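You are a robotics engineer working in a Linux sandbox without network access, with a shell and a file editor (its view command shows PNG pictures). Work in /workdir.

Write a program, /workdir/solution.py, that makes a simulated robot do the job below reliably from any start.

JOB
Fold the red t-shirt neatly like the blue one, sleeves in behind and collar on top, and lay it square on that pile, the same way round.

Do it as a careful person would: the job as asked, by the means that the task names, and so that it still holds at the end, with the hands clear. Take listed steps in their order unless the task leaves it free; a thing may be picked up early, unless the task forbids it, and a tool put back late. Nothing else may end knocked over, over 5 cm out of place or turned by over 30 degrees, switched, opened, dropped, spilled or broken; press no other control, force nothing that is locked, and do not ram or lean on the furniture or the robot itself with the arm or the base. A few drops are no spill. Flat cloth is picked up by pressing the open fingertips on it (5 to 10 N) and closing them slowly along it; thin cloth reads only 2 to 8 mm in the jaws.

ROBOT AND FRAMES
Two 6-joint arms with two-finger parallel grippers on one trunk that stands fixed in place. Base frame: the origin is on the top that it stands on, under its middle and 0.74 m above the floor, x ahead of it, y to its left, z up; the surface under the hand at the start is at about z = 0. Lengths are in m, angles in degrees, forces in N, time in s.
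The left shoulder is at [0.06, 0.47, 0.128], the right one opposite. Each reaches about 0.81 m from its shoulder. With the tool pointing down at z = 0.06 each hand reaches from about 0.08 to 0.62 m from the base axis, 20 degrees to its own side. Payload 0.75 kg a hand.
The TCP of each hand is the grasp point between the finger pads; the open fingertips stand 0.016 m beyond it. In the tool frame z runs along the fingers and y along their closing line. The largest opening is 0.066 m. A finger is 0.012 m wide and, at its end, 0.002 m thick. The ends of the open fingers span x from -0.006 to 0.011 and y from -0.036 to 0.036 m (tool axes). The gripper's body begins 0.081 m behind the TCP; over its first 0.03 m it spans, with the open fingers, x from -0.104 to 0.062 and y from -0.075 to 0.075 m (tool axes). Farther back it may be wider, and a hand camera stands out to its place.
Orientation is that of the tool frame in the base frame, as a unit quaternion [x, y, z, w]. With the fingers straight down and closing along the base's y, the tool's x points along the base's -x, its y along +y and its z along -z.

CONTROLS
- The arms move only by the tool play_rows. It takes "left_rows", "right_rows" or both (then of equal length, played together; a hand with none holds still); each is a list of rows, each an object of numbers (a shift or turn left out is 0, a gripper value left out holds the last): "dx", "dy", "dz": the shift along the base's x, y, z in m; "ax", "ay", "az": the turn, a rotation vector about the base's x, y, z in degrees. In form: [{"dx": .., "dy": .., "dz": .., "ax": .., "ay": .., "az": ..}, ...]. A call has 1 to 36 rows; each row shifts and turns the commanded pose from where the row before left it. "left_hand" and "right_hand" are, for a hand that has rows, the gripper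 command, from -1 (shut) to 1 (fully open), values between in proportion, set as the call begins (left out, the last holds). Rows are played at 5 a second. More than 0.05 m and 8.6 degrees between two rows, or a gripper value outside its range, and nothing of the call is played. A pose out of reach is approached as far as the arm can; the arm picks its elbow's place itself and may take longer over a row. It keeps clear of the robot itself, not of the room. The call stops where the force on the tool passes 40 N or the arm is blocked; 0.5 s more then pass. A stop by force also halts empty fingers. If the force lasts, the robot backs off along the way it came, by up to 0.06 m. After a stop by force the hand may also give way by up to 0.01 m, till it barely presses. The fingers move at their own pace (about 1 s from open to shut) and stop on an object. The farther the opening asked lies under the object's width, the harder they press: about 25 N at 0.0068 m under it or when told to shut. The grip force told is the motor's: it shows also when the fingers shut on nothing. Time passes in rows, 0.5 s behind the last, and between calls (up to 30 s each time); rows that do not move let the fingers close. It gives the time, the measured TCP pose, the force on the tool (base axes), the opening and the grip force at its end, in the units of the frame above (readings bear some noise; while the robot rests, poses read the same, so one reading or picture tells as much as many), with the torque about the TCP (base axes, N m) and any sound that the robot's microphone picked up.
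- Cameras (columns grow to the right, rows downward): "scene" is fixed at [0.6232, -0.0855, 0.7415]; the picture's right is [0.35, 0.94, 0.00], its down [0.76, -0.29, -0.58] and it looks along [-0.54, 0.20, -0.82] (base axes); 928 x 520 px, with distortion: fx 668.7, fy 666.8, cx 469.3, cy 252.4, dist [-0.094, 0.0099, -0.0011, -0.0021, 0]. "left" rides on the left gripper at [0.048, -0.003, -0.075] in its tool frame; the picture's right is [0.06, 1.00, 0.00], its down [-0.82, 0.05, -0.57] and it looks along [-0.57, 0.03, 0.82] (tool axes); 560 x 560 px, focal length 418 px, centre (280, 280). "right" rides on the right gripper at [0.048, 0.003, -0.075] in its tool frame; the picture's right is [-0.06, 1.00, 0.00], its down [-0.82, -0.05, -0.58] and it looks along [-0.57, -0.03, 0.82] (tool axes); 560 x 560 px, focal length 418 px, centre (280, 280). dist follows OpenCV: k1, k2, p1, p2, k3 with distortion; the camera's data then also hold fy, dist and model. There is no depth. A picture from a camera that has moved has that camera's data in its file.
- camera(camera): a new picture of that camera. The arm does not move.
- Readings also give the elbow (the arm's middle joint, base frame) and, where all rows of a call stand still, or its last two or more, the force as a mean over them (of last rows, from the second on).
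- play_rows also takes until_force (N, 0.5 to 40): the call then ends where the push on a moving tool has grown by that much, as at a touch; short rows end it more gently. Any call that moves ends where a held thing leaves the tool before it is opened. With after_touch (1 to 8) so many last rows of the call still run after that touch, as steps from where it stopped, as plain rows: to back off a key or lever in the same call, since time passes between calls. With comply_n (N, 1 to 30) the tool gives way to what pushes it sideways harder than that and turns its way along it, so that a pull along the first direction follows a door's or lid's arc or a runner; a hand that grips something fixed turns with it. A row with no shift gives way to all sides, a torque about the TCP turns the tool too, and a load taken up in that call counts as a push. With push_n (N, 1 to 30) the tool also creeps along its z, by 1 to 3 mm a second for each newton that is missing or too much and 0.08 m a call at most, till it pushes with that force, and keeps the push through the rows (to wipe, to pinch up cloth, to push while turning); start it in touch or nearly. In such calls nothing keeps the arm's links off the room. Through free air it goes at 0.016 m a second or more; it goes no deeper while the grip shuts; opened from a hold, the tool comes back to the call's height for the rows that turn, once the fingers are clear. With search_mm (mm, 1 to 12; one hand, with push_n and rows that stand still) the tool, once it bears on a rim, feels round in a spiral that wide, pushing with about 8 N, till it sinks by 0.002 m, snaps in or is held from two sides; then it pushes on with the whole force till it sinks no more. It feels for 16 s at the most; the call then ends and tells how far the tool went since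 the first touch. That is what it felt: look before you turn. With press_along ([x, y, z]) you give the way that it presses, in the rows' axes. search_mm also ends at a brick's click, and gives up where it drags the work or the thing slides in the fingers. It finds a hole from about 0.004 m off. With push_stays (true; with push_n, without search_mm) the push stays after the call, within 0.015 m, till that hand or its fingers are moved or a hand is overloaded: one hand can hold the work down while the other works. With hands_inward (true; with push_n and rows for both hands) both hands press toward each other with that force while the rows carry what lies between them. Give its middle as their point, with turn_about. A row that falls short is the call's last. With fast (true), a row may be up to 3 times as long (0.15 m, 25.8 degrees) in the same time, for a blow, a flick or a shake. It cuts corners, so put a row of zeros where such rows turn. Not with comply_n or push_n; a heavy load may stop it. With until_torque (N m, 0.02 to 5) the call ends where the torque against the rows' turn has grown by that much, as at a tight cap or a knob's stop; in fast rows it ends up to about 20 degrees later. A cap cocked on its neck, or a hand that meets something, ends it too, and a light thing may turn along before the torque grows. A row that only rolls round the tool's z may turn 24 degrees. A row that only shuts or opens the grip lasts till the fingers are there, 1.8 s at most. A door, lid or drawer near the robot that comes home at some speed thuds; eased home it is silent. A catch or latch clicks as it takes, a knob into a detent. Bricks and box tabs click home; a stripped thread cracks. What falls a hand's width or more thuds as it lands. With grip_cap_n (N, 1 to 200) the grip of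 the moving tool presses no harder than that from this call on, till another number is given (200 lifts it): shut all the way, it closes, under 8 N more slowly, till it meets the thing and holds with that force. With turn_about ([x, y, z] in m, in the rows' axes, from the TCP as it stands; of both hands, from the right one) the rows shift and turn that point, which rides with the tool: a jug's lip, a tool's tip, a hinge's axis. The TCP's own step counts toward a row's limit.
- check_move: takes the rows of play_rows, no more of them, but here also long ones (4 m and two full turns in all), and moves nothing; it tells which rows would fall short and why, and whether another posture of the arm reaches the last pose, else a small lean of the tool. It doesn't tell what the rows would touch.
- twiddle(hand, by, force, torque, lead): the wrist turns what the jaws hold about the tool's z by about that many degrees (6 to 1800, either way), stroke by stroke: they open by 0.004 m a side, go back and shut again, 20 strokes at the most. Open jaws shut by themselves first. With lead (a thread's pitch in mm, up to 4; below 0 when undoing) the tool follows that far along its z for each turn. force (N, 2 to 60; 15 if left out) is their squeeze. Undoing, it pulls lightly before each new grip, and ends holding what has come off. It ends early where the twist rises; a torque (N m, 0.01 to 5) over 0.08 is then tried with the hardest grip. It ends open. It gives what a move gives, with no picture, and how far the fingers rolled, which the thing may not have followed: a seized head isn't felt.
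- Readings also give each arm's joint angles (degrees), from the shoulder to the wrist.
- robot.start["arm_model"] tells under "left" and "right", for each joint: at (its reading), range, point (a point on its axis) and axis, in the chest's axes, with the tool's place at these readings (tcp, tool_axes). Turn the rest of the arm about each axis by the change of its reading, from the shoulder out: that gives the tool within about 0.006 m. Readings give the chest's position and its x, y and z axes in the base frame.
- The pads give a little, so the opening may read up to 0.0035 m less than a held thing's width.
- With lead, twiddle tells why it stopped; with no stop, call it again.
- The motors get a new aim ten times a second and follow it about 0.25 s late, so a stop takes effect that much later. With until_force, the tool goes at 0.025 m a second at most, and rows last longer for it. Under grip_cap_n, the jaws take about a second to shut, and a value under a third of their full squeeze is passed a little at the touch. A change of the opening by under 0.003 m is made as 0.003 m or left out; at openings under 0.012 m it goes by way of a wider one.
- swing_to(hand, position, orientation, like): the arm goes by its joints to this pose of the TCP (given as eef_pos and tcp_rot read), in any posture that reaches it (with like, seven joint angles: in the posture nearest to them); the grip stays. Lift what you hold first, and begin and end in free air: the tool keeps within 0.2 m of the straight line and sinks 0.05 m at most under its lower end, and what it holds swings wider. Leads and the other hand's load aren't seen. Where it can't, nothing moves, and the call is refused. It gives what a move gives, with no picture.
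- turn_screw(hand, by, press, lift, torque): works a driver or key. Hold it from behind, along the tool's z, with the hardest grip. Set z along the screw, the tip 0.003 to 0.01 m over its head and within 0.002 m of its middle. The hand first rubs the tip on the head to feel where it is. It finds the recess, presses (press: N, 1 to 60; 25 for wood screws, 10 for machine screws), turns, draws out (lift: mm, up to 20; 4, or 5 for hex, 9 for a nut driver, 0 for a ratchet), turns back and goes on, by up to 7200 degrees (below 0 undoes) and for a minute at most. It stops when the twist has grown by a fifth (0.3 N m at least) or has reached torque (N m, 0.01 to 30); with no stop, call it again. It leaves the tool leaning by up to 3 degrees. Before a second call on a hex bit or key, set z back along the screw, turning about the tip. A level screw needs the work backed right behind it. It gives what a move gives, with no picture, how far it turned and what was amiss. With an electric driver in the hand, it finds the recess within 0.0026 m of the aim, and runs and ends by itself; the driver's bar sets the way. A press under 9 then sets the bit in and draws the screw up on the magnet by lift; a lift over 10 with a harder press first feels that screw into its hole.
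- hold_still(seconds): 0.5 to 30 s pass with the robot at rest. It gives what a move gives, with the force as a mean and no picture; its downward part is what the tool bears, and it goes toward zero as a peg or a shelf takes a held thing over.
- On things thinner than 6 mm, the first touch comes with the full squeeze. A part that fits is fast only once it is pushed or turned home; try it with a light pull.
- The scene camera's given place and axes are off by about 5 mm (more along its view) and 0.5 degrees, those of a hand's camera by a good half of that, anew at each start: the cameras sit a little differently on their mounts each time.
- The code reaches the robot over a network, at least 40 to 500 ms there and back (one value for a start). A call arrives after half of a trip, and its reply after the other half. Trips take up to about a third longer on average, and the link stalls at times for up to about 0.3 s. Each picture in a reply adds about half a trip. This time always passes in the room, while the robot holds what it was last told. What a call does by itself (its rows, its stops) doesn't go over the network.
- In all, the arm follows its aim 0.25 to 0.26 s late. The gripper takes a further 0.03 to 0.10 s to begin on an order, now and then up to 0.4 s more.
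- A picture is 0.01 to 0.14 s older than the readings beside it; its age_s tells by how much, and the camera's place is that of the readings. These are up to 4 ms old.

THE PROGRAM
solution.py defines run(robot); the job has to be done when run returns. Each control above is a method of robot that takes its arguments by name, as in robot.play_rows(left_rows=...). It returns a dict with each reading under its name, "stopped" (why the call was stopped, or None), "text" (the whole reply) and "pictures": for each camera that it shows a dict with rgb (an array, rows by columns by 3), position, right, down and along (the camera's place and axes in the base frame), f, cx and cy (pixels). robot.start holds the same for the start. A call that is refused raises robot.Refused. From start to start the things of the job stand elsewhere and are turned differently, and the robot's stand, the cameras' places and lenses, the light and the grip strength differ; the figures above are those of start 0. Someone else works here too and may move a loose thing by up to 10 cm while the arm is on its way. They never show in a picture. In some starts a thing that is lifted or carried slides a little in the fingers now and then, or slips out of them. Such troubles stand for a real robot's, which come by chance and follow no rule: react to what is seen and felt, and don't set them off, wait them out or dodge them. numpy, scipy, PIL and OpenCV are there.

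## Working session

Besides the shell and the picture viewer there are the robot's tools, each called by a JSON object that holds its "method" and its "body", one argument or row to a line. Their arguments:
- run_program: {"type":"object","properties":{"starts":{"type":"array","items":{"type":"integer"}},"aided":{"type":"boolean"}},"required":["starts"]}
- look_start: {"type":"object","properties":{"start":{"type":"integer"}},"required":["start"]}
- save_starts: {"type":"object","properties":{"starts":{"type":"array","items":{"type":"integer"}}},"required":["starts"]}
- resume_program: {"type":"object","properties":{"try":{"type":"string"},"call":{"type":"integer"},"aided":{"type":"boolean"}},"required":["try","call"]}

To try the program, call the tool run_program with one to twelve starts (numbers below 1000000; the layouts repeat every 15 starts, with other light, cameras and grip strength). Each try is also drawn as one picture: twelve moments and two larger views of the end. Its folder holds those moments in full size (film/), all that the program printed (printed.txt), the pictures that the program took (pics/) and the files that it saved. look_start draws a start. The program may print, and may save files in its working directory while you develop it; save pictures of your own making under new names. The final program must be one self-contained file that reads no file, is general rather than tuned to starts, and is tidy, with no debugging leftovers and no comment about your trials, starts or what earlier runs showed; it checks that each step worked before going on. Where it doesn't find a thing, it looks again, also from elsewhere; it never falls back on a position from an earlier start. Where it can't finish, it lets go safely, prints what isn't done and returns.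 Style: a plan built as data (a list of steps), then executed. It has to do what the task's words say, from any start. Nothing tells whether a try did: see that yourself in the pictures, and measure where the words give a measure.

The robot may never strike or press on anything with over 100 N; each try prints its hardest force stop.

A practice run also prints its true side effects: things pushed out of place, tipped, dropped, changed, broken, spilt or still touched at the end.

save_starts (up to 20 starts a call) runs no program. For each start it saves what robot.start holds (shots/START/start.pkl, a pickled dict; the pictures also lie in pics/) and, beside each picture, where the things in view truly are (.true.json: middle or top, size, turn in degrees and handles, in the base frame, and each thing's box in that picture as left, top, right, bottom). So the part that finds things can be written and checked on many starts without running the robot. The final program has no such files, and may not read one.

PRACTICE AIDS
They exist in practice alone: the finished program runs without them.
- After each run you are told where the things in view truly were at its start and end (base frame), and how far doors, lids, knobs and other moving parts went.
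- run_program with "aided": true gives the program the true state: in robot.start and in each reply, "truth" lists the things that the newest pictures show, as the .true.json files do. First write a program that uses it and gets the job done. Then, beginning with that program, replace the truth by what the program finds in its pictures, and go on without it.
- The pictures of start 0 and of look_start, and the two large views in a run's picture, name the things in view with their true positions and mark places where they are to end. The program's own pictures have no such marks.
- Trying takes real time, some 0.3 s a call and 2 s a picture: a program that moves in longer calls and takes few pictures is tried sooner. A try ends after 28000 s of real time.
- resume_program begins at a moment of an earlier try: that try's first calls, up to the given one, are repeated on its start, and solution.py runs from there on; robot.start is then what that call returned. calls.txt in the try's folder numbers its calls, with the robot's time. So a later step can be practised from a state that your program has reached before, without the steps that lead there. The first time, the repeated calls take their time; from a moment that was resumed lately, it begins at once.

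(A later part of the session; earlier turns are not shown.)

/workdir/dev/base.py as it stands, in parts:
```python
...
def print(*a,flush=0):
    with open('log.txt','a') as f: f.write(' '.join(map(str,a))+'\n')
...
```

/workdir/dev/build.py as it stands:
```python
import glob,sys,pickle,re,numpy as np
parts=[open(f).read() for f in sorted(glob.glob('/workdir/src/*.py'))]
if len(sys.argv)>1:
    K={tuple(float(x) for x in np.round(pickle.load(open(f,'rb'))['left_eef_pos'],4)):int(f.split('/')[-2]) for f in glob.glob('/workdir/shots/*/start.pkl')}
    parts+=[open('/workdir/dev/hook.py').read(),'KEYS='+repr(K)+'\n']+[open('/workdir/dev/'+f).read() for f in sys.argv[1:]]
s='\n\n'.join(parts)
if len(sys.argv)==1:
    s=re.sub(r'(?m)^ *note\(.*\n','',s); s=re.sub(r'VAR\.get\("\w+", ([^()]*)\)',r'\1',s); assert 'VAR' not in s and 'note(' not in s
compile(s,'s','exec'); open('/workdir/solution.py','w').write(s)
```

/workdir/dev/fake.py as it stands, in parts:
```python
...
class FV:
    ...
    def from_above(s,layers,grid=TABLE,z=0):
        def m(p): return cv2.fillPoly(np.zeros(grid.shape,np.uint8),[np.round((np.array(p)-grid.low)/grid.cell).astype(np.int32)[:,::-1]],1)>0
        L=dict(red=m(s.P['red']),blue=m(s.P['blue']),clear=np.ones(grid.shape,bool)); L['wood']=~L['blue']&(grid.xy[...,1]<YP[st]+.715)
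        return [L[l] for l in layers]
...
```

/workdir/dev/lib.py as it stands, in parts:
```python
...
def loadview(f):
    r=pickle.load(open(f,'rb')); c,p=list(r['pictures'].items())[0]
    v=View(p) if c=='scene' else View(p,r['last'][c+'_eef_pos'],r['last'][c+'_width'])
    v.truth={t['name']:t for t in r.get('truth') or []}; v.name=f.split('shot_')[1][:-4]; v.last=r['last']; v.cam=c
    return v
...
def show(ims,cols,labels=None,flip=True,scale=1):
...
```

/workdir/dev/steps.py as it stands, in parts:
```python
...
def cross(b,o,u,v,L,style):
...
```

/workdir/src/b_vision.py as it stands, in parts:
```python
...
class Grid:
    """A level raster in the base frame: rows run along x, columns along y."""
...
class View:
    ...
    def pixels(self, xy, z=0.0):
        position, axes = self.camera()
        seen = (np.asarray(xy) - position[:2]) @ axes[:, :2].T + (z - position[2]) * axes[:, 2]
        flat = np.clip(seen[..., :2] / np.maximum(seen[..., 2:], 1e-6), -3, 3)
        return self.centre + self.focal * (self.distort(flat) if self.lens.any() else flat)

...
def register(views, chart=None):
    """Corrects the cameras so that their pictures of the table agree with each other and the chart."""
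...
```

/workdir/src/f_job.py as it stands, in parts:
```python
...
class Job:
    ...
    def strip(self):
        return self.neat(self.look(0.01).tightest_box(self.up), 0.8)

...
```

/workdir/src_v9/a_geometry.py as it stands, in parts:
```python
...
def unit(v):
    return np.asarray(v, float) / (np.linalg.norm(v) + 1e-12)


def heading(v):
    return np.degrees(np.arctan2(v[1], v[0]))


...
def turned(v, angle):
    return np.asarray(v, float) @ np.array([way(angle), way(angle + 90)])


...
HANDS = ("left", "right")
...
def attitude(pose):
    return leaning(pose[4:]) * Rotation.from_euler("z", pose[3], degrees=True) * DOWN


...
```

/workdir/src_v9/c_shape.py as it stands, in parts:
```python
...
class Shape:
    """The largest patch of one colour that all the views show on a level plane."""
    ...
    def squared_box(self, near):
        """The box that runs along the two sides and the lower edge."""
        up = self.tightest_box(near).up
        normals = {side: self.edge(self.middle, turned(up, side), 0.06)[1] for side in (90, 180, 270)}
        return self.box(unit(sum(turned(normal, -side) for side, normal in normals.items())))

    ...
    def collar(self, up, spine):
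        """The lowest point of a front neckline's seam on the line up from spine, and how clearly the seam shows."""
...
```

{"method": "run_program", "body": {
  "starts": [78,80,86,82,41,74,65,67,71,63,60,26]
}}

```text
start 78: the program ran to its end; ended at 204 s after 110 calls; force stops 0; side effects: none; picture: runs/027_start78/film.png
truly, at the start (base frame, m): red merino t-shirt middle [0.357, -0.228, 0.023], its own corners (two of the hem, then the upper outer ends) [[0.269, -0.251, 0.002], [0.341, -0.307, 0.015], [0.415, -0.315, 0.011], [0.319, -0.128, 0.001]], the middle of its top edge [0.465, -0.259, 0.015], 24% lying open; folded blue t-shirt middle [0.385, -0.584, 0.03], turned -89.0 degrees; folded yellow t-shirt middle [0.391, -0.578, 0.01], turned -91.0 degrees; white raddle middle [0.387, 0.208, 0.047], turned -90.0 degrees; blue heddle shaft middle [0.422, 0.208, 0.047], turned -90.0 degrees; yellow heddle shaft middle [0.352, 0.208, 0.047], turned -90.0 degrees; red heddle shaft middle [0.457, 0.208, 0.047], turned -90.0 degrees; green heddle shaft middle [0.492, 0.208, 0.047], turned -90.0 degrees; black reed middle [0.527, 0.208, 0.047], turned -90.0 degrees; purple warp beam middle [0.289, 0.208, 0.016], turned -90.0 degrees; bare cloth beam middle [0.225, 0.208, 0.016], turned -90.0 degrees
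truly, at the end (base frame, m): red merino t-shirt middle [0.417, -0.078, 0.014], its own corners (two of the hem, then the upper outer ends) [[0.48, -0.064, 0.006], [0.49, -0.091, 0.012], [0.409, -0.067, 0.011], [0.461, -0.107, 0.019]], the middle of its top edge [0.511, -0.076, 0.007], 26% lying open
enough

start 80: the program ran to its end; ended at 205 s after 113 calls; force stops 0; side effects: none; picture: runs/027_start80/film.png
truly, at the start (base frame, m): red merino t-shirt middle [0.342, -0.239, 0.023], its own corners (two of the hem, then the upper outer ends) [[0.253, -0.26, 0.002], [0.324, -0.318, 0.015], [0.398, -0.327, 0.011], [0.306, -0.138, 0.001]], the middle of its top edge [0.45, -0.272, 0.015], 24% lying open; yellow heddle shaft middle [0.352, 0.208, 0.047], turned -90.0 degrees; purple warp beam middle [0.289, 0.208, 0.016], turned -90.0 degrees; white raddle middle [0.387, 0.208, 0.047], turned -90.0 degrees; bare cloth beam middle [0.225, 0.208, 0.016], turned -90.0 degrees; blue heddle shaft middle [0.422, 0.208, 0.047], turned -90.0 degrees; red heddle shaft middle [0.457, 0.208, 0.047], turned -90.0 degrees; folded blue t-shirt middle [0.385, -0.584, 0.03], turned -89.0 degrees; green heddle shaft middle [0.492, 0.208, 0.047], turned -90.0 degrees; folded yellow t-shirt middle [0.391, -0.578, 0.01], turned -91.0 degrees; black reed middle [0.527, 0.208, 0.047], turned -90.0 degrees
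truly, at the end (base frame, m): red merino t-shirt middle [0.416, -0.076, 0.013], its own corners (two of the hem, then the upper outer ends) [[0.488, -0.044, 0.007], [0.477, -0.081, 0.008], [0.434, -0.063, 0.004], [0.46, -0.107, 0.016]], the middle of its top edge [0.512, -0.077, 0.002], 27% lying open
enough

start 86: the program ran to its end; ended at 214 s after 113 calls; force stops 0; side effects: none; picture: runs/027_start86/film.png
truly, at the start (base frame, m): red merino t-shirt middle [0.356, 0.22, 0.023], its own corners (two of the hem, then the upper outer ends) [[0.265, 0.213, 0.002], [0.326, 0.145, 0.015], [0.398, 0.125, 0.011], [0.336, 0.325, 0.001]], the middle of its top edge [0.457, 0.171, 0.015], 24% lying open; folded blue t-shirt middle [0.385, -0.184, 0.03], turned -89.0 degrees; folded yellow t-shirt middle [0.391, -0.178, 0.01], turned -91.0 degrees; yellow heddle shaft middle [0.352, 0.608, 0.047], turned -90.0 degrees; white raddle middle [0.387, 0.608, 0.047], turned -90.0 degrees; purple warp beam middle [0.289, 0.608, 0.016], turned -90.0 degrees; bare cloth beam middle [0.225, 0.608, 0.016], turned -90.0 degrees; blue heddle shaft middle [0.422, 0.608, 0.047], turned -90.0 degrees; red heddle shaft middle [0.457, 0.608, 0.047], turned -90.0 degrees; green heddle shaft middle [0.492, 0.608, 0.047], turned -90.0 degrees; black reed middle [0.527, 0.608, 0.047], turned -90.0 degrees
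truly, at the end (base frame, m): red merino t-shirt middle [0.426, 0.067, 0.013], its own corners (two of the hem, then the upper outer ends) [[0.485, 0.098, 0.009], [0.492, 0.025, 0.009], [0.467, 0.106, 0.019], [0.456, 0.073, 0.005]], the middle of its top edge [0.529, 0.068, 0.002], 30% lying open
enough

start 82: the program ran to its end; ended at 185 s after 124 calls; force stops 0; side effects: none; picture: runs/027_start82/film.png
truly, at the start (base frame, m): red merino t-shirt middle [0.387, -0.257, 0.023], its own corners (two of the hem, then the upper outer ends) [[0.296, -0.259, 0.002], [0.354, -0.33, 0.015], [0.425, -0.354, 0.011], [0.373, -0.151, 0.001]], the middle of its top edge [0.486, -0.311, 0.015], 24% lying open; white raddle middle [0.388, 0.208, 0.047], turned -90.0 degrees; blue heddle shaft middle [0.423, 0.208, 0.047], turned -90.0 degrees; yellow heddle shaft middle [0.353, 0.208, 0.047], turned -90.0 degrees; red heddle shaft middle [0.458, 0.208, 0.047], turned -90.0 degrees; green heddle shaft middle [0.493, 0.208, 0.047], turned -90.0 degrees; black reed middle [0.528, 0.208, 0.047], turned -90.0 degrees; purple warp beam middle [0.289, 0.208, 0.016], turned -90.0 degrees; bare cloth beam middle [0.225, 0.208, 0.016], turned -90.0 degrees; folded blue t-shirt middle [0.385, -0.584, 0.03], turned -89.0 degrees
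truly, at the end (base frame, m): red merino t-shirt middle [0.411, -0.075, 0.016], its own corners (two of the hem, then the upper outer ends) [[0.475, -0.045, 0.006], [0.473, -0.081, 0.011], [0.395, -0.115, 0.022], [0.454, -0.108, 0.027]], the middle of its top edge [0.508, -0.082, 0.002], 26% lying open
enough

start 41: the program ran to its end; ended at 187 s after 112 calls; force stops 0; side effects: none; picture: runs/027_start41/film.png
truly, at the start (base frame, m): red merino t-shirt middle [0.356, 0.22, 0.023], its own corners (two of the hem, then the upper outer ends) [[0.265, 0.213, 0.002], [0.326, 0.145, 0.015], [0.398, 0.124, 0.011], [0.336, 0.325, 0.001]], the middle of its top edge [0.457, 0.171, 0.015], 24% lying open; mailer left lid wing middle [0.339, -0.536, 0.002], turned to 0.0 degrees (shut 90.0, open 0.0); blue spool middle [0.24, -0.44, 0.011], turned -90.0 degrees; mailer left back ear middle [0.252, -0.526, 0.002], turned to 0.0 degrees (shut 90.0, open 0.0); mailer lid flap middle [0.416, -0.64, 0.002], turned to 0.0 degrees (shut 90.0, open 0.0); mailer lid middle [0.337, -0.64, 0.002], turned to -0.0 degrees (shut 90.0, open 0.0); purple spool middle [0.24, -0.365, 0.011], turned -90.0 degrees; leaflet middle [0.589, -0.64, 0.133], turned -90.0 degrees; mailer back wall middle [0.253, -0.64, 0.002], turned to -0.0 degrees (shut 90.0, open 0.0); mailer left side middle [0.163, -0.526, 0.002], turned to 0.0 degrees (shut 90.0, open 0.0); yellow heddle shaft middle [0.353, 0.608, 0.047], turned -90.0 degrees; white raddle middle [0.388, 0.608, 0.047], turned -90.0 degrees; folded blue t-shirt middle [0.385, -0.184, 0.03], turned -89.0 degrees; blue heddle shaft middle [0.423, 0.608, 0.047], turned -90.0 degrees; mailer right lid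 wing middle [0.339, -0.744, 0.002], turned to 0.0 degrees (shut 90.0, open 0.0); mailer middle [0.163, -0.64, 0.002], turned -90.0 degrees
truly, at the end (base frame, m): red merino t-shirt middle [0.414, 0.065, 0.013], its own corners (two of the hem, then the upper outer ends) [[0.48, 0.077, 0.01], [0.48, 0.021, 0.011], [0.439, 0.09, 0.028], [0.439, 0.073, 0.013]], the middle of its top edge [0.51, 0.068, 0.003], 28% lying open
truly, parts that move: mailer left lid wing turns from 90 (shut) to 0 (open) degrees: 0 at the start, 0 to 0 on the way, 0 at the end; mailer left back ear turns from 90 (shut) to 0 (open) degrees: 0 at the start, 0 to 0 on the way, 0 at the end; mailer lid flap turns from 90 (shut) to 0 (open) degrees: 0 at the start, 0 to 0 on the way, 0 at the end; mailer lid turns from 90 (shut) to 0 (open) degrees: -0 at the start, -0 to -0 on the way, -0 at the end; mailer back wall turns from 90 (shut) to 0 (open) degrees: -0 at the start, -0 to -0 on the way, -0 at the end; mailer left side turns from 90 (shut) to 0 (open) degrees: 0 at the start, 0 to 0 on the way, 0 at the end; mailer right lid wing turns from 90 (shut) to 0 (open) degrees: 0 at the start, 0 to 0 on the way, 0 at the end
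enough

start 74: the program ran to its end; ended at 213 s after 125 calls; force stops 0; side effects: none; picture: runs/027_start74/film.png
truly, at the start (base frame, m): red merino t-shirt middle [0.296, -0.079, 0.023], its own corners (two of the hem, then the upper outer ends) [[0.207, -0.061, 0.002], [0.247, -0.143, 0.015], [0.311, -0.182, 0.011], [0.305, 0.028, 0.001]], the middle of its top edge [0.381, -0.153, 0.015], 24% lying open; folded blue t-shirt middle [0.385, -0.484, 0.03], turned -89.0 degrees; folded yellow t-shirt middle [0.391, -0.479, 0.01], turned -91.0 degrees; yellow heddle shaft middle [0.353, 0.308, 0.047], turned -90.0 degrees; purple warp beam middle [0.289, 0.308, 0.016], turned -90.0 degrees; white raddle middle [0.388, 0.308, 0.047], turned -90.0 degrees; bare cloth beam middle [0.225, 0.308, 0.016], turned -90.0 degrees; blue heddle shaft middle [0.423, 0.308, 0.047], turned -90.0 degrees; red heddle shaft middle [0.458, 0.308, 0.047], turned -90.0 degrees; green heddle shaft middle [0.493, 0.308, 0.047], turned -90.0 degrees; black reed middle [0.528, 0.308, 0.047], turned -90.0 degrees
truly, at the end (base frame, m): red merino t-shirt middle [0.404, -0.048, 0.013], its own corners (two of the hem, then the upper outer ends) [[0.483, -0.016, 0.007], [0.472, -0.065, 0.01], [0.432, -0.075, 0.009], [0.431, -0.078, 0.023]], the middle of its top edge [0.496, -0.056, 0.004], 27% lying open
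enough

start 65: the program ran to its end; ended at 177 s after 111 calls; force stops 0; side effects: none; picture: runs/027_start65/film.png
truly, at the start (base frame, m): red merino t-shirt middle [0.342, -0.239, 0.023], its own corners (two of the hem, then the upper outer ends) [[0.253, -0.26, 0.002], [0.324, -0.318, 0.015], [0.398, -0.327, 0.011], [0.306, -0.138, 0.001]], the middle of its top edge [0.45, -0.272, 0.015], 24% lying open; white raddle middle [0.387, 0.208, 0.047], turned -90.0 degrees; blue heddle shaft middle [0.422, 0.208, 0.047], turned -90.0 degrees; yellow heddle shaft middle [0.352, 0.208, 0.047], turned -90.0 degrees; red heddle shaft middle [0.457, 0.208, 0.047], turned -90.0 degrees; green heddle shaft middle [0.492, 0.208, 0.047], turned -90.0 degrees; black reed middle [0.527, 0.208, 0.047], turned -90.0 degrees; purple warp beam middle [0.289, 0.208, 0.016], turned -90.0 degrees; bare cloth beam middle [0.225, 0.208, 0.016], turned -90.0 degrees; folded blue t-shirt middle [0.385, -0.584, 0.03], turned -89.0 degrees; folded yellow t-shirt middle [0.391, -0.578, 0.01], turned -91.0 degrees
truly, at the end (base frame, m): red merino t-shirt middle [0.416, -0.078, 0.013], its own corners (two of the hem, then the upper outer ends) [[0.486, -0.053, 0.007], [0.486, -0.095, 0.013], [0.432, -0.129, 0.009], [0.458, -0.117, 0.024]], the middle of its top edge [0.514, -0.072, 0.002], 27% lying open
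enough

start 67: the program ran to its end; ended at 191 s after 110 calls; force stops 0; side effects: none; picture: runs/027_start67/film.png
truly, at the start (base frame, m): red merino t-shirt middle [0.387, -0.257, 0.023], its own corners (two of the hem, then the upper outer ends) [[0.296, -0.259, 0.002], [0.354, -0.33, 0.015], [0.425, -0.354, 0.011], [0.373, -0.151, 0.001]], the middle of its top edge [0.486, -0.311, 0.015], 24% lying open; folded blue t-shirt middle [0.385, -0.584, 0.03], turned -89.0 degrees; folded yellow t-shirt middle [0.391, -0.579, 0.01], turned -91.0 degrees; white raddle middle [0.388, 0.208, 0.047], turned -90.0 degrees; blue heddle shaft middle [0.423, 0.208, 0.047], turned -90.0 degrees; yellow heddle shaft middle [0.353, 0.208, 0.047], turned -90.0 degrees; red heddle shaft middle [0.458, 0.208, 0.047], turned -90.0 degrees; green heddle shaft middle [0.493, 0.208, 0.047], turned -90.0 degrees; black reed middle [0.528, 0.208, 0.047], turned -90.0 degrees; purple warp beam middle [0.289, 0.208, 0.016], turned -90.0 degrees; bare cloth beam middle [0.225, 0.208, 0.016], turned -90.0 degrees
truly, at the end (base frame, m): red merino t-shirt middle [0.416, -0.073, 0.013], its own corners (two of the hem, then the upper outer ends) [[0.478, -0.043, 0.006], [0.479, -0.093, 0.013], [0.447, -0.139, 0.01], [0.456, -0.056, 0.012]], the middle of its top edge [0.517, -0.072, 0.002], 29% lying open
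enough

start 71: the program ran to its end; ended at 205 s after 113 calls; force stops 0; side effects: none; picture: runs/027_start71/film.png
truly, at the start (base frame, m): red merino t-shirt middle [0.356, 0.22, 0.023], its own corners (two of the hem, then the upper outer ends) [[0.265, 0.213, 0.002], [0.326, 0.145, 0.015], [0.398, 0.124, 0.011], [0.336, 0.325, 0.001]], the middle of its top edge [0.457, 0.171, 0.015], 24% lying open; mailer left lid wing middle [0.339, -0.536, 0.002], turned to 0.0 degrees (shut 90.0, open 0.0); blue spool middle [0.24, -0.44, 0.011], turned -90.0 degrees; mailer left back ear middle [0.252, -0.526, 0.002], turned to 0.0 degrees (shut 90.0, open 0.0); mailer lid flap middle [0.416, -0.64, 0.002], turned to 0.0 degrees (shut 90.0, open 0.0); mailer lid middle [0.337, -0.64, 0.002], turned to -0.0 degrees (shut 90.0, open 0.0); purple spool middle [0.24, -0.365, 0.011], turned -90.0 degrees; leaflet middle [0.589, -0.64, 0.133], turned -90.0 degrees; mailer back wall middle [0.253, -0.64, 0.002], turned to -0.0 degrees (shut 90.0, open 0.0); mailer left side middle [0.163, -0.526, 0.002], turned to 0.0 degrees (shut 90.0, open 0.0); folded blue t-shirt middle [0.385, -0.184, 0.03], turned -89.0 degrees; mailer right lid wing middle [0.339, -0.744, 0.002], turned to 0.0 degrees (shut 90.0, open 0.0); mailer middle [0.163, -0.64, 0.002], turned -90.0 degrees; folded yellow t-shirt middle [0.391, -0.179, 0.01], turned -91.0 degrees; yellow heddle shaft middle [0.353, 0.608, 0.047], turned -90.0 degrees; white raddle middle [0.388, 0.608, 0.047], turned -90.0 degrees
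truly, at the end (base frame, m): red merino t-shirt middle [0.416, 0.064, 0.013], its own corners (two of the hem, then the upper outer ends) [[0.488, 0.091, 0.01], [0.472, 0.036, 0.008], [0.462, 0.103, 0.014], [0.443, 0.077, 0.009]], the middle of its top edge [0.517, 0.058, 0.002], 28% lying open
truly, parts that move: mailer left lid wing turns from 90 (shut) to 0 (open) degrees: 0 at the start, 0 to 0 on the way, 0 at the end; mailer left back ear turns from 90 (shut) to 0 (open) degrees: 0 at the start, 0 to 0 on the way, 0 at the end; mailer lid flap turns from 90 (shut) to 0 (open) degrees: 0 at the start, 0 to 0 on the way, 0 at the end; mailer lid turns from 90 (shut) to 0 (open) degrees: -0 at the start, -0 to -0 on the way, -0 at the end; mailer back wall turns from 90 (shut) to 0 (open) degrees: -0 at the start, -0 to -0 on the way, -0 at the end; mailer left side turns from 90 (shut) to 0 (open) degrees: 0 at the start, 0 to 0 on the way, 0 at the end; mailer right lid wing turns from 90 (shut) to 0 (open) degrees: 0 at the start, 0 to 0 on the way, 0 at the end
enough

start 63: the program ran to its end; ended at 203 s after 110 calls; force stops 0; side effects: none; picture: runs/027_start63/film.png
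truly, at the start (base frame, m): red merino t-shirt middle [0.357, -0.229, 0.023], its own corners (two of the hem, then the upper outer ends) [[0.269, -0.251, 0.002], [0.341, -0.308, 0.015], [0.415, -0.315, 0.011], [0.319, -0.128, 0.001]], the middle of its top edge [0.465, -0.259, 0.015], 24% lying open; white raddle middle [0.388, 0.208, 0.047], turned -90.0 degrees; blue heddle shaft middle [0.423, 0.208, 0.047], turned -90.0 degrees; yellow heddle shaft middle [0.353, 0.208, 0.047], turned -90.0 degrees; red heddle shaft middle [0.458, 0.208, 0.047], turned -90.0 degrees; green heddle shaft middle [0.493, 0.208, 0.047], turned -90.0 degrees; black reed middle [0.528, 0.208, 0.047], turned -90.0 degrees; purple warp beam middle [0.289, 0.208, 0.016], turned -90.0 degrees; bare cloth beam middle [0.225, 0.208, 0.016], turned -90.0 degrees; folded blue t-shirt middle [0.385, -0.584, 0.03], turned -89.0 degrees; folded yellow t-shirt middle [0.391, -0.579, 0.01], turned -91.0 degrees
truly, at the end (base frame, m): red merino t-shirt middle [0.413, -0.076, 0.013], its own corners (two of the hem, then the upper outer ends) [[0.485, -0.035, 0.004], [0.485, -0.099, 0.01], [0.436, -0.065, 0.005], [0.449, -0.109, 0.017]], the middle of its top edge [0.512, -0.067, 0.002], 29% lying open
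enough

start 60: the program ran to its end; ended at 212 s after 111 calls; force stops 0; side effects: none; picture: runs/027_start60/film.png
truly, at the start (base frame, m): red merino t-shirt middle [0.375, 0.013, 0.023], its own corners (two of the hem, then the upper outer ends) [[0.284, 0.019, 0.002], [0.335, -0.057, 0.015], [0.403, -0.088, 0.011], [0.37, 0.12, 0.001]], the middle of its top edge [0.468, -0.05, 0.015], 24% lying open; folded blue t-shirt middle [0.385, -0.384, 0.03], turned -89.0 degrees; folded yellow t-shirt middle [0.391, -0.379, 0.01], turned -91.0 degrees; yellow heddle shaft middle [0.353, 0.408, 0.047], turned -90.0 degrees; white raddle middle [0.388, 0.408, 0.047], turned -90.0 degrees; blue heddle shaft middle [0.423, 0.408, 0.047], turned -90.0 degrees; purple warp beam middle [0.289, 0.408, 0.016], turned -90.0 degrees; red heddle shaft middle [0.458, 0.408, 0.047], turned -90.0 degrees; bare cloth beam middle [0.225, 0.408, 0.016], turned -90.0 degrees; green heddle shaft middle [0.493, 0.408, 0.047], turned -90.0 degrees; black reed middle [0.528, 0.408, 0.047], turned -90.0 degrees; purple spool middle [0.24, -0.565, 0.011], turned -90.0 degrees
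truly, at the end (base frame, m): red merino t-shirt middle [0.423, 0.011, 0.012], its own corners (two of the hem, then the upper outer ends) [[0.489, 0.038, 0.006], [0.49, -0.019, 0.009], [0.45, -0.002, 0.005], [0.468, -0.017, 0.017]], the middle of its top edge [0.519, 0.03, 0.002], 29% lying open
enough

start 26: the program ran to its end; ended at 199 s after 113 calls; force stops 0; side effects: none; picture: runs/027_start26/film.png
truly, at the start (base frame, m): red merino t-shirt middle [0.356, 0.22, 0.023], its own corners (two of the hem, then the upper outer ends) [[0.265, 0.213, 0.002], [0.326, 0.145, 0.015], [0.398, 0.124, 0.011], [0.336, 0.325, 0.001]], the middle of its top edge [0.457, 0.171, 0.015], 24% lying open; mailer left lid wing middle [0.339, -0.536, 0.002], turned to 0.0 degrees (shut 90.0, open 0.0); blue spool middle [0.24, -0.44, 0.011], turned -90.0 degrees; mailer left back ear middle [0.252, -0.526, 0.002], turned to 0.0 degrees (shut 90.0, open 0.0); mailer lid flap middle [0.416, -0.64, 0.002], turned to 0.0 degrees (shut 90.0, open 0.0); mailer lid middle [0.337, -0.64, 0.002], turned to -0.0 degrees (shut 90.0, open 0.0); purple spool middle [0.24, -0.365, 0.011], turned -90.0 degrees; leaflet middle [0.589, -0.64, 0.133], turned -90.0 degrees; mailer back wall middle [0.253, -0.64, 0.002], turned to -0.0 degrees (shut 90.0, open 0.0); mailer left side middle [0.163, -0.526, 0.002], turned to 0.0 degrees (shut 90.0, open 0.0); folded blue t-shirt middle [0.385, -0.184, 0.03], turned -89.0 degrees; mailer right lid wing middle [0.339, -0.744, 0.002], turned to 0.0 degrees (shut 90.0, open 0.0); mailer middle [0.163, -0.64, 0.002], turned -90.0 degrees; folded yellow t-shirt middle [0.391, -0.179, 0.01], turned -91.0 degrees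; yellow heddle shaft middle [0.353, 0.608, 0.047], turned -90.0 degrees; white raddle middle [0.388, 0.608, 0.047], turned -90.0 degrees
truly, at the end (base frame, m): red merino t-shirt middle [0.406, 0.067, 0.013], its own corners (two of the hem, then the upper outer ends) [[0.481, 0.095, 0.011], [0.482, 0.021, 0.009], [0.435, 0.109, 0.014], [0.426, 0.077, 0.011]], the middle of its top edge [0.503, 0.074, 0.002], 28% lying open
truly, parts that move: mailer left lid wing turns from 90 (shut) to 0 (open) degrees: 0 at the start, 0 to 0 on the way, 0 at the end; mailer left back ear turns from 90 (shut) to 0 (open) degrees: 0 at the start, 0 to 0 on the way, 0 at the end; mailer lid flap turns from 90 (shut) to 0 (open) degrees: 0 at the start, 0 to 0 on the way, 0 at the end; mailer lid turns from 90 (shut) to 0 (open) degrees: -0 at the start, -0 to -0 on the way, -0 at the end; mailer back wall turns from 90 (shut) to 0 (open) degrees: -0 at the start, -0 to -0 on the way, -0 at the end; mailer left side turns from 90 (shut) to 0 (open) degrees: 0 at the start, 0 to 0 on the way, 0 at the end; mailer right lid wing turns from 90 (shut) to 0 (open) degrees: 0 at the start, 0 to 0 on the way, 0 at the end
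enough
```

```bash
cd /workdir; python3 dev/build.py; cd dev; cat > land2.py <<'E'
from lib import *
ims=[];lab=[]
run=int(sys.argv[1])
for s in sys.argv[2].split(','):
    D=f'/workdir/runs/{run:03d}_start{s}'
    W=[loadview(sorted(glob.glob(D+f'/shot_*_{h}_foldacross.pkl'))[-1]) for h in HANDS]; register(W)
    S=Shape(W,'red',.015); c=S.middle; b=S.squared_box(X); col,cl=S.collar(b.up,b.middle)
    g=Grid(c-.125,c+.125,.25/380)
    A=[v.from_above(('rgb',),g,.015)[0] for v in W]; ims.append(np.where((g.xy[...,1]>c[1])[...,None],A[0],A[1])*1.35)
    a=[l.split('aside')[1].strip() for l in open(D+'/log.txt') if ' aside ' in l]
    lab.append(f'{s} {a[-1] if a else ""} %.0fx%.0f c%.0f'%(1000*b.length,1000*b.width,1000*(col-b.middle)@turned(b.up,90)))
show(ims,4,lab)
E
python3 land2.py 27 78,80,86,82,41,74,65,67,71,63,60,26; grep SETBACK ../runs/027_*/log.txt | cut -c1-150
```

```text
../runs/027_start74/log.txt:[19] survey SETBACK there is no room to spread the shirt 
```

View /workdir/pics/m.png

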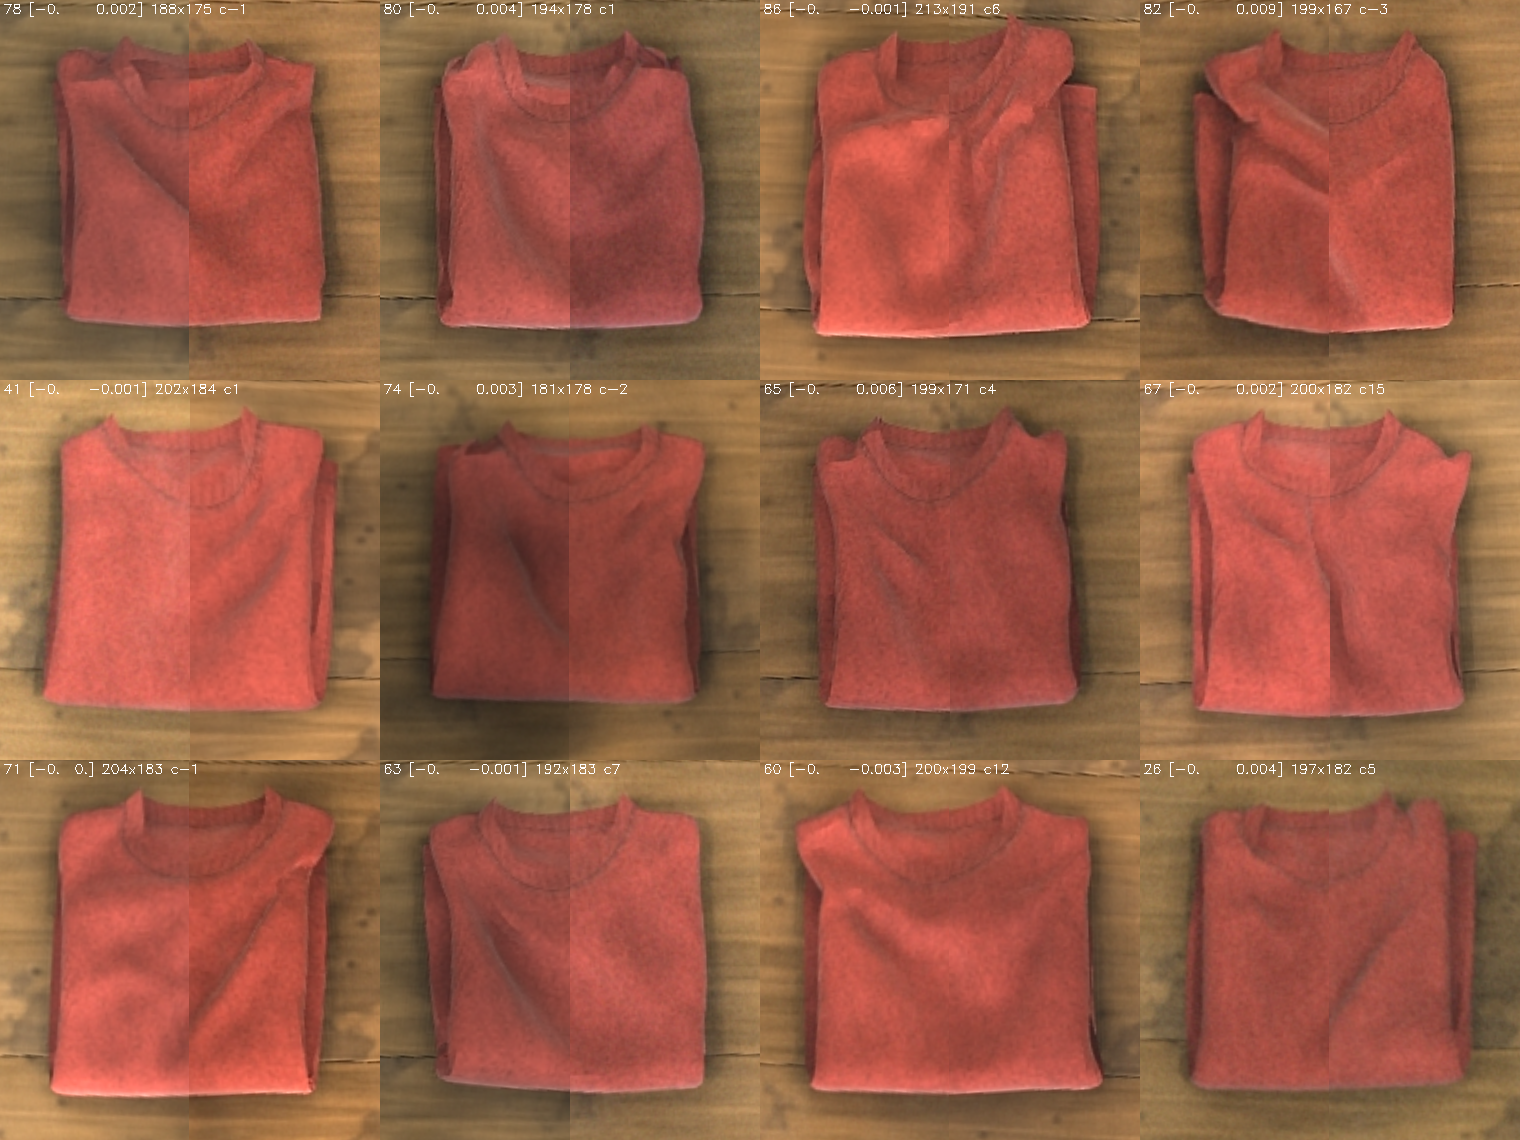

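```bash
cd /workdir/dev; cat > seq.py <<'E'
from lib import *
ims=[];lab=[]
for it in sys.argv[1:]:
  run,ss=it.split(':')
  for s in ss.split(','):
    D=f'/workdir/runs/{int(run):03d}_start{s}'
    V=[loadview(f) for f in sorted(glob.glob(D+'/shot_*_scene_foldacross.pkl'))]
    K=[i for i,v in enumerate(V) if v.last['left_width']<.012]; k=K[-1]
    y=(V[k].last['left_eef_pos'][1]+V[k].last['right_eef_pos'][1])/2
    for i,x,z in ((k-2,.26,0),(k-1,.33,.05),(k,.4,.02),(k+2,.4,.02)):
        v=V[i]; p=v.pixels(np.array([x,y]),z); r=int(.15*v.focal[0]/np.linalg.norm(v.position-(x,y,z)))
        ims.append(cv2.resize(cv2.getRectSubPix(v.rgb,(2*r,2*r),tuple(p)),(330,330),interpolation=cv2.INTER_CUBIC)*1.35); lab.append(f'{s} {v.position.round(2)}')
show(ims,4,lab,flip=False)
E
python3 seq.py 27:82,86,67,71
```

```text
(no output)
```

View /workdir/pics/m.png

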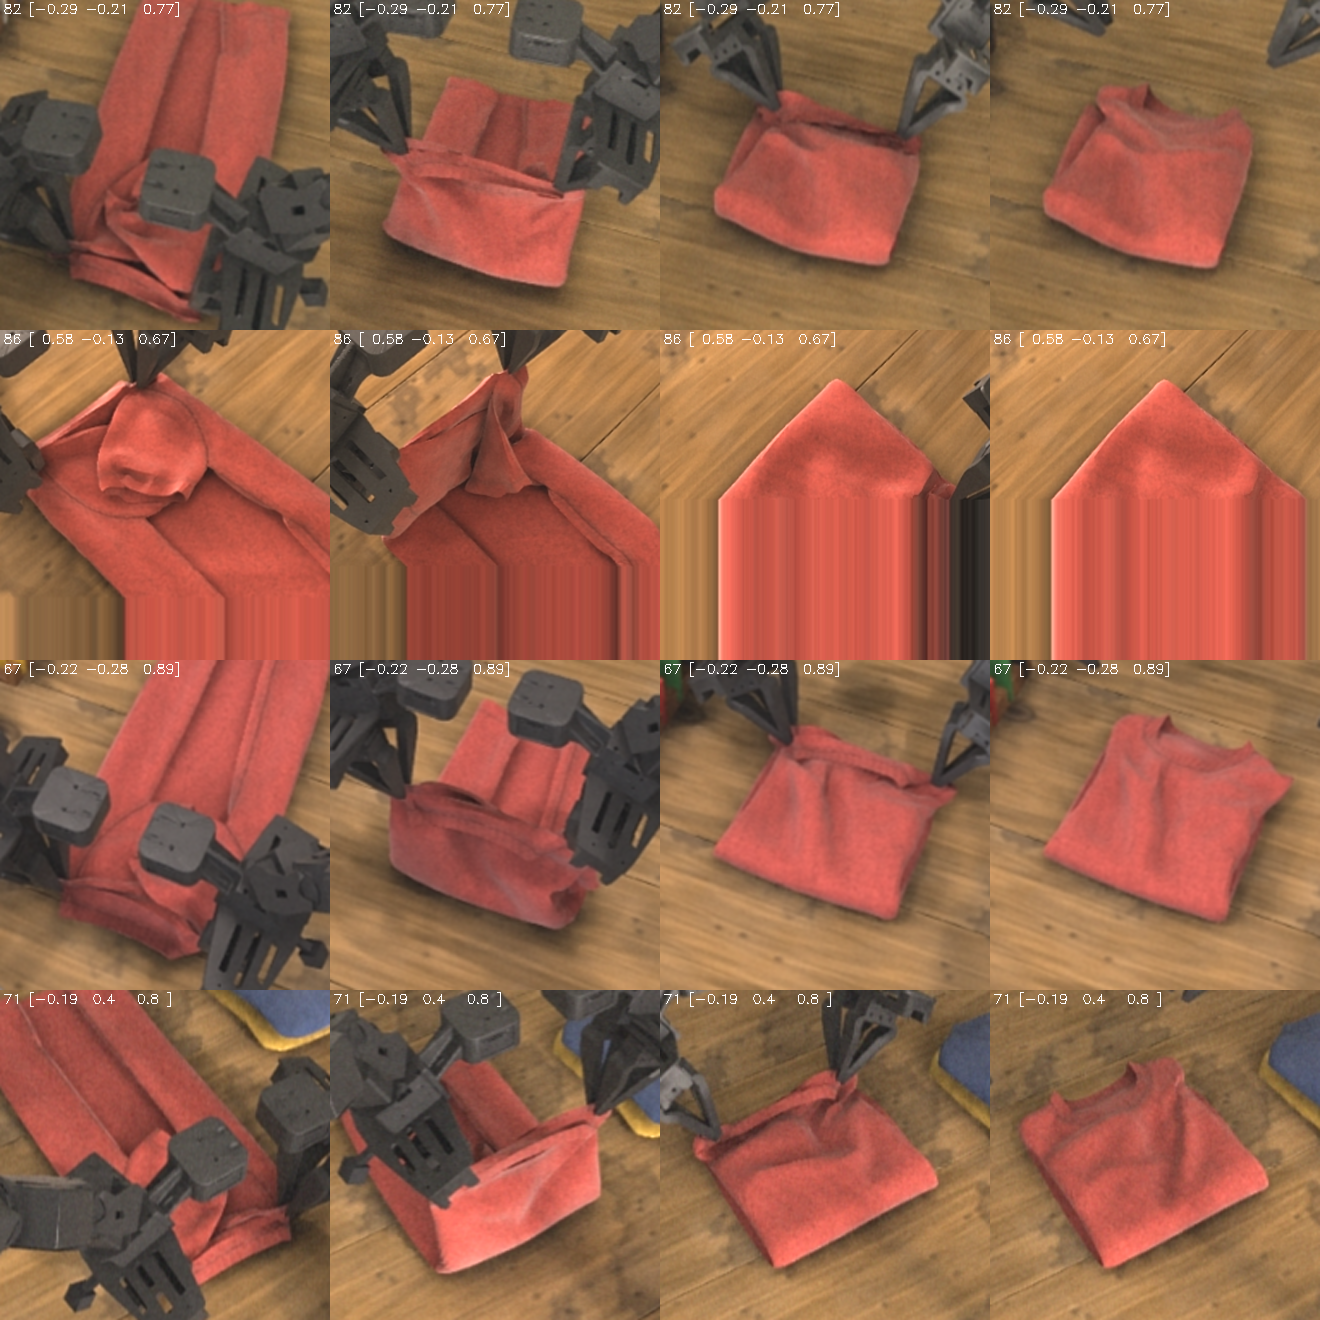

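```bash
cd /workdir/dev; cat > twist.py <<'E'
from lib import *
import re
def twist(p0,p1):
    R0,R1=attitude(p0),attitude(p1); n0=R0.apply([0,1,0]); sg=np.sign(n0[0]); z=np.array([0,0,1.])
    h0=unit(np.cross(z,n0*sg)); d=(R1*R0.inv()).apply(h0); n=R1.apply([0,sg,0]); h=unit(np.cross(z,n))
    return np.degrees(np.arcsin(np.cross(h,d)@n))+heading(h)-heading(h0)
def poses(D,tag):
    P=[]
    for l in open(D+'/log.txt'):
        if f' {tag} #' in l and ' l [' in l and ' r [' in l:
            m=re.findall(r' [lr] \[(.*?)\] \[(.*?)\].*?w([\d.]+)',l); P.append([np.array((a+' '+b+' '+w).split(),float) for a,b,w in m])
    return [p for p in P if p[0][6]<12 and p[1][6]<12]
if __name__=='__main__':
  for run in sys.argv[2:]:
    o=[]
    for D in sorted(glob.glob(f'/workdir/runs/{int(run):03d}_*')):
        P=poses(D,sys.argv[1]); a,b=P[-3],P[-1]
        o.append('%s y%3.0f in L%3.0f R%3.0f'%(D.split('start')[1],500*(a[0][1]+a[1][1]),twist(a[0][:6],b[0][:6]),-twist(a[1][:6],b[1][:6])))
    print(run,'\n'.join(' | '.join(o[i:i+4]) for i in range(0,len(o),4)))
E
python3 twist.py foldacross 23 25 27; python3 twist.py foldsecondside 23
```

```text
23 60 y  7 in L -9 R-15 | 61 y-33 in L -8 R -6 | 62 y-37 in L-11 R-12 | 63 y-76 in L-19 R -5
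64 y -6 in L -0 R-10 | 65 y-83 in L-15 R -6 | 66 y  3 in L -9 R-14 | 67 y-76 in L-18 R -5
68 y-36 in L-14 R -3 | 69 y-27 in L -8 R-12 | 70 y-10 in L -0 R-11 | 71 y 66 in L-14 R-23
25 60 y  5 in L-10 R-16 | 63 y-78 in L-16 R -3 | 65 y-84 in L-15 R -5 | 67 y-76 in L-19 R -4
71 y 68 in L-10 R-19 | 74 y-59 in L-11 R  4 | 76 y-46 in L -7 R -8 | 78 y-88 in L-17 R -6
80 y-76 in L-14 R -5 | 81 y -3 in L -8 R-10 | 82 y-84 in L-21 R -2 | 86 y 73 in L-12 R-19
27 26 y 69 in L-14 R-19 | 41 y 72 in L-15 R-18 | 60 y  5 in L-11 R-16 | 63 y-78 in L-16 R -3
65 y-83 in L-16 R -6 | 67 y-82 in L-19 R -3 | 71 y 68 in L-12 R-18 | 74 y-57 in L-13 R  3
78 y-93 in L-15 R -4 | 80 y-76 in L-13 R -4 | 82 y-82 in L-20 R -6 | 86 y 68 in L-15 R-21
23 60 y 29 in L  2 R  4 | 61 y-38 in L -0 R  1 | 62 y-25 in L  1 R  6 | 63 y-83 in L  3 R -1
64 y 28 in L  4 R  0 | 65 y-82 in L  1 R  0 | 66 y-17 in L -1 R  1 | 67 y-78 in L  2 R  1
68 y-36 in L -2 R  3 | 69 y-20 in L  1 R  1 | 70 y 30 in L -2 R -1 | 71 y 78 in L  5 R  4
```

```bash
cd /workdir/dev; sed -i 's/return np.degrees(np.arcsin/return -np.degrees(np.arcsin/' twist.py; python3 twist.py foldacross 23 25 27
```

```text
23 60 y  7 in L -4 R  1 | 61 y-33 in L  0 R -5 | 62 y-37 in L  0 R -5 | 63 y-76 in L  5 R -4
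64 y -6 in L -7 R -6 | 65 y-83 in L  7 R -5 | 66 y  3 in L -0 R -2 | 67 y-76 in L  6 R -2
68 y-36 in L -3 R -6 | 69 y-27 in L  3 R -4 | 70 y-10 in L -4 R  3 | 71 y 66 in L -3 R  5
25 60 y  5 in L -3 R  0 | 63 y-78 in L  6 R -5 | 65 y-84 in L  7 R -4 | 67 y-76 in L  3 R -2
71 y 68 in L -4 R  2 | 74 y-59 in L  1 R -3 | 76 y-46 in L -3 R -2 | 78 y-88 in L  5 R -6
80 y-76 in L  5 R -4 | 81 y -3 in L  0 R -3 | 82 y-84 in L  7 R -1 | 86 y 73 in L -6 R  5
27 26 y 69 in L -2 R  1 | 41 y 72 in L -4 R  2 | 60 y  5 in L -1 R -0 | 63 y-78 in L  4 R -6
65 y-83 in L  8 R -5 | 67 y-82 in L  6 R -4 | 71 y 68 in L -4 R  1 | 74 y-57 in L -1 R -4
78 y-93 in L  3 R -5 | 80 y-76 in L  6 R -5 | 82 y-82 in L  5 R -2 | 86 y 68 in L -3 R  7
```

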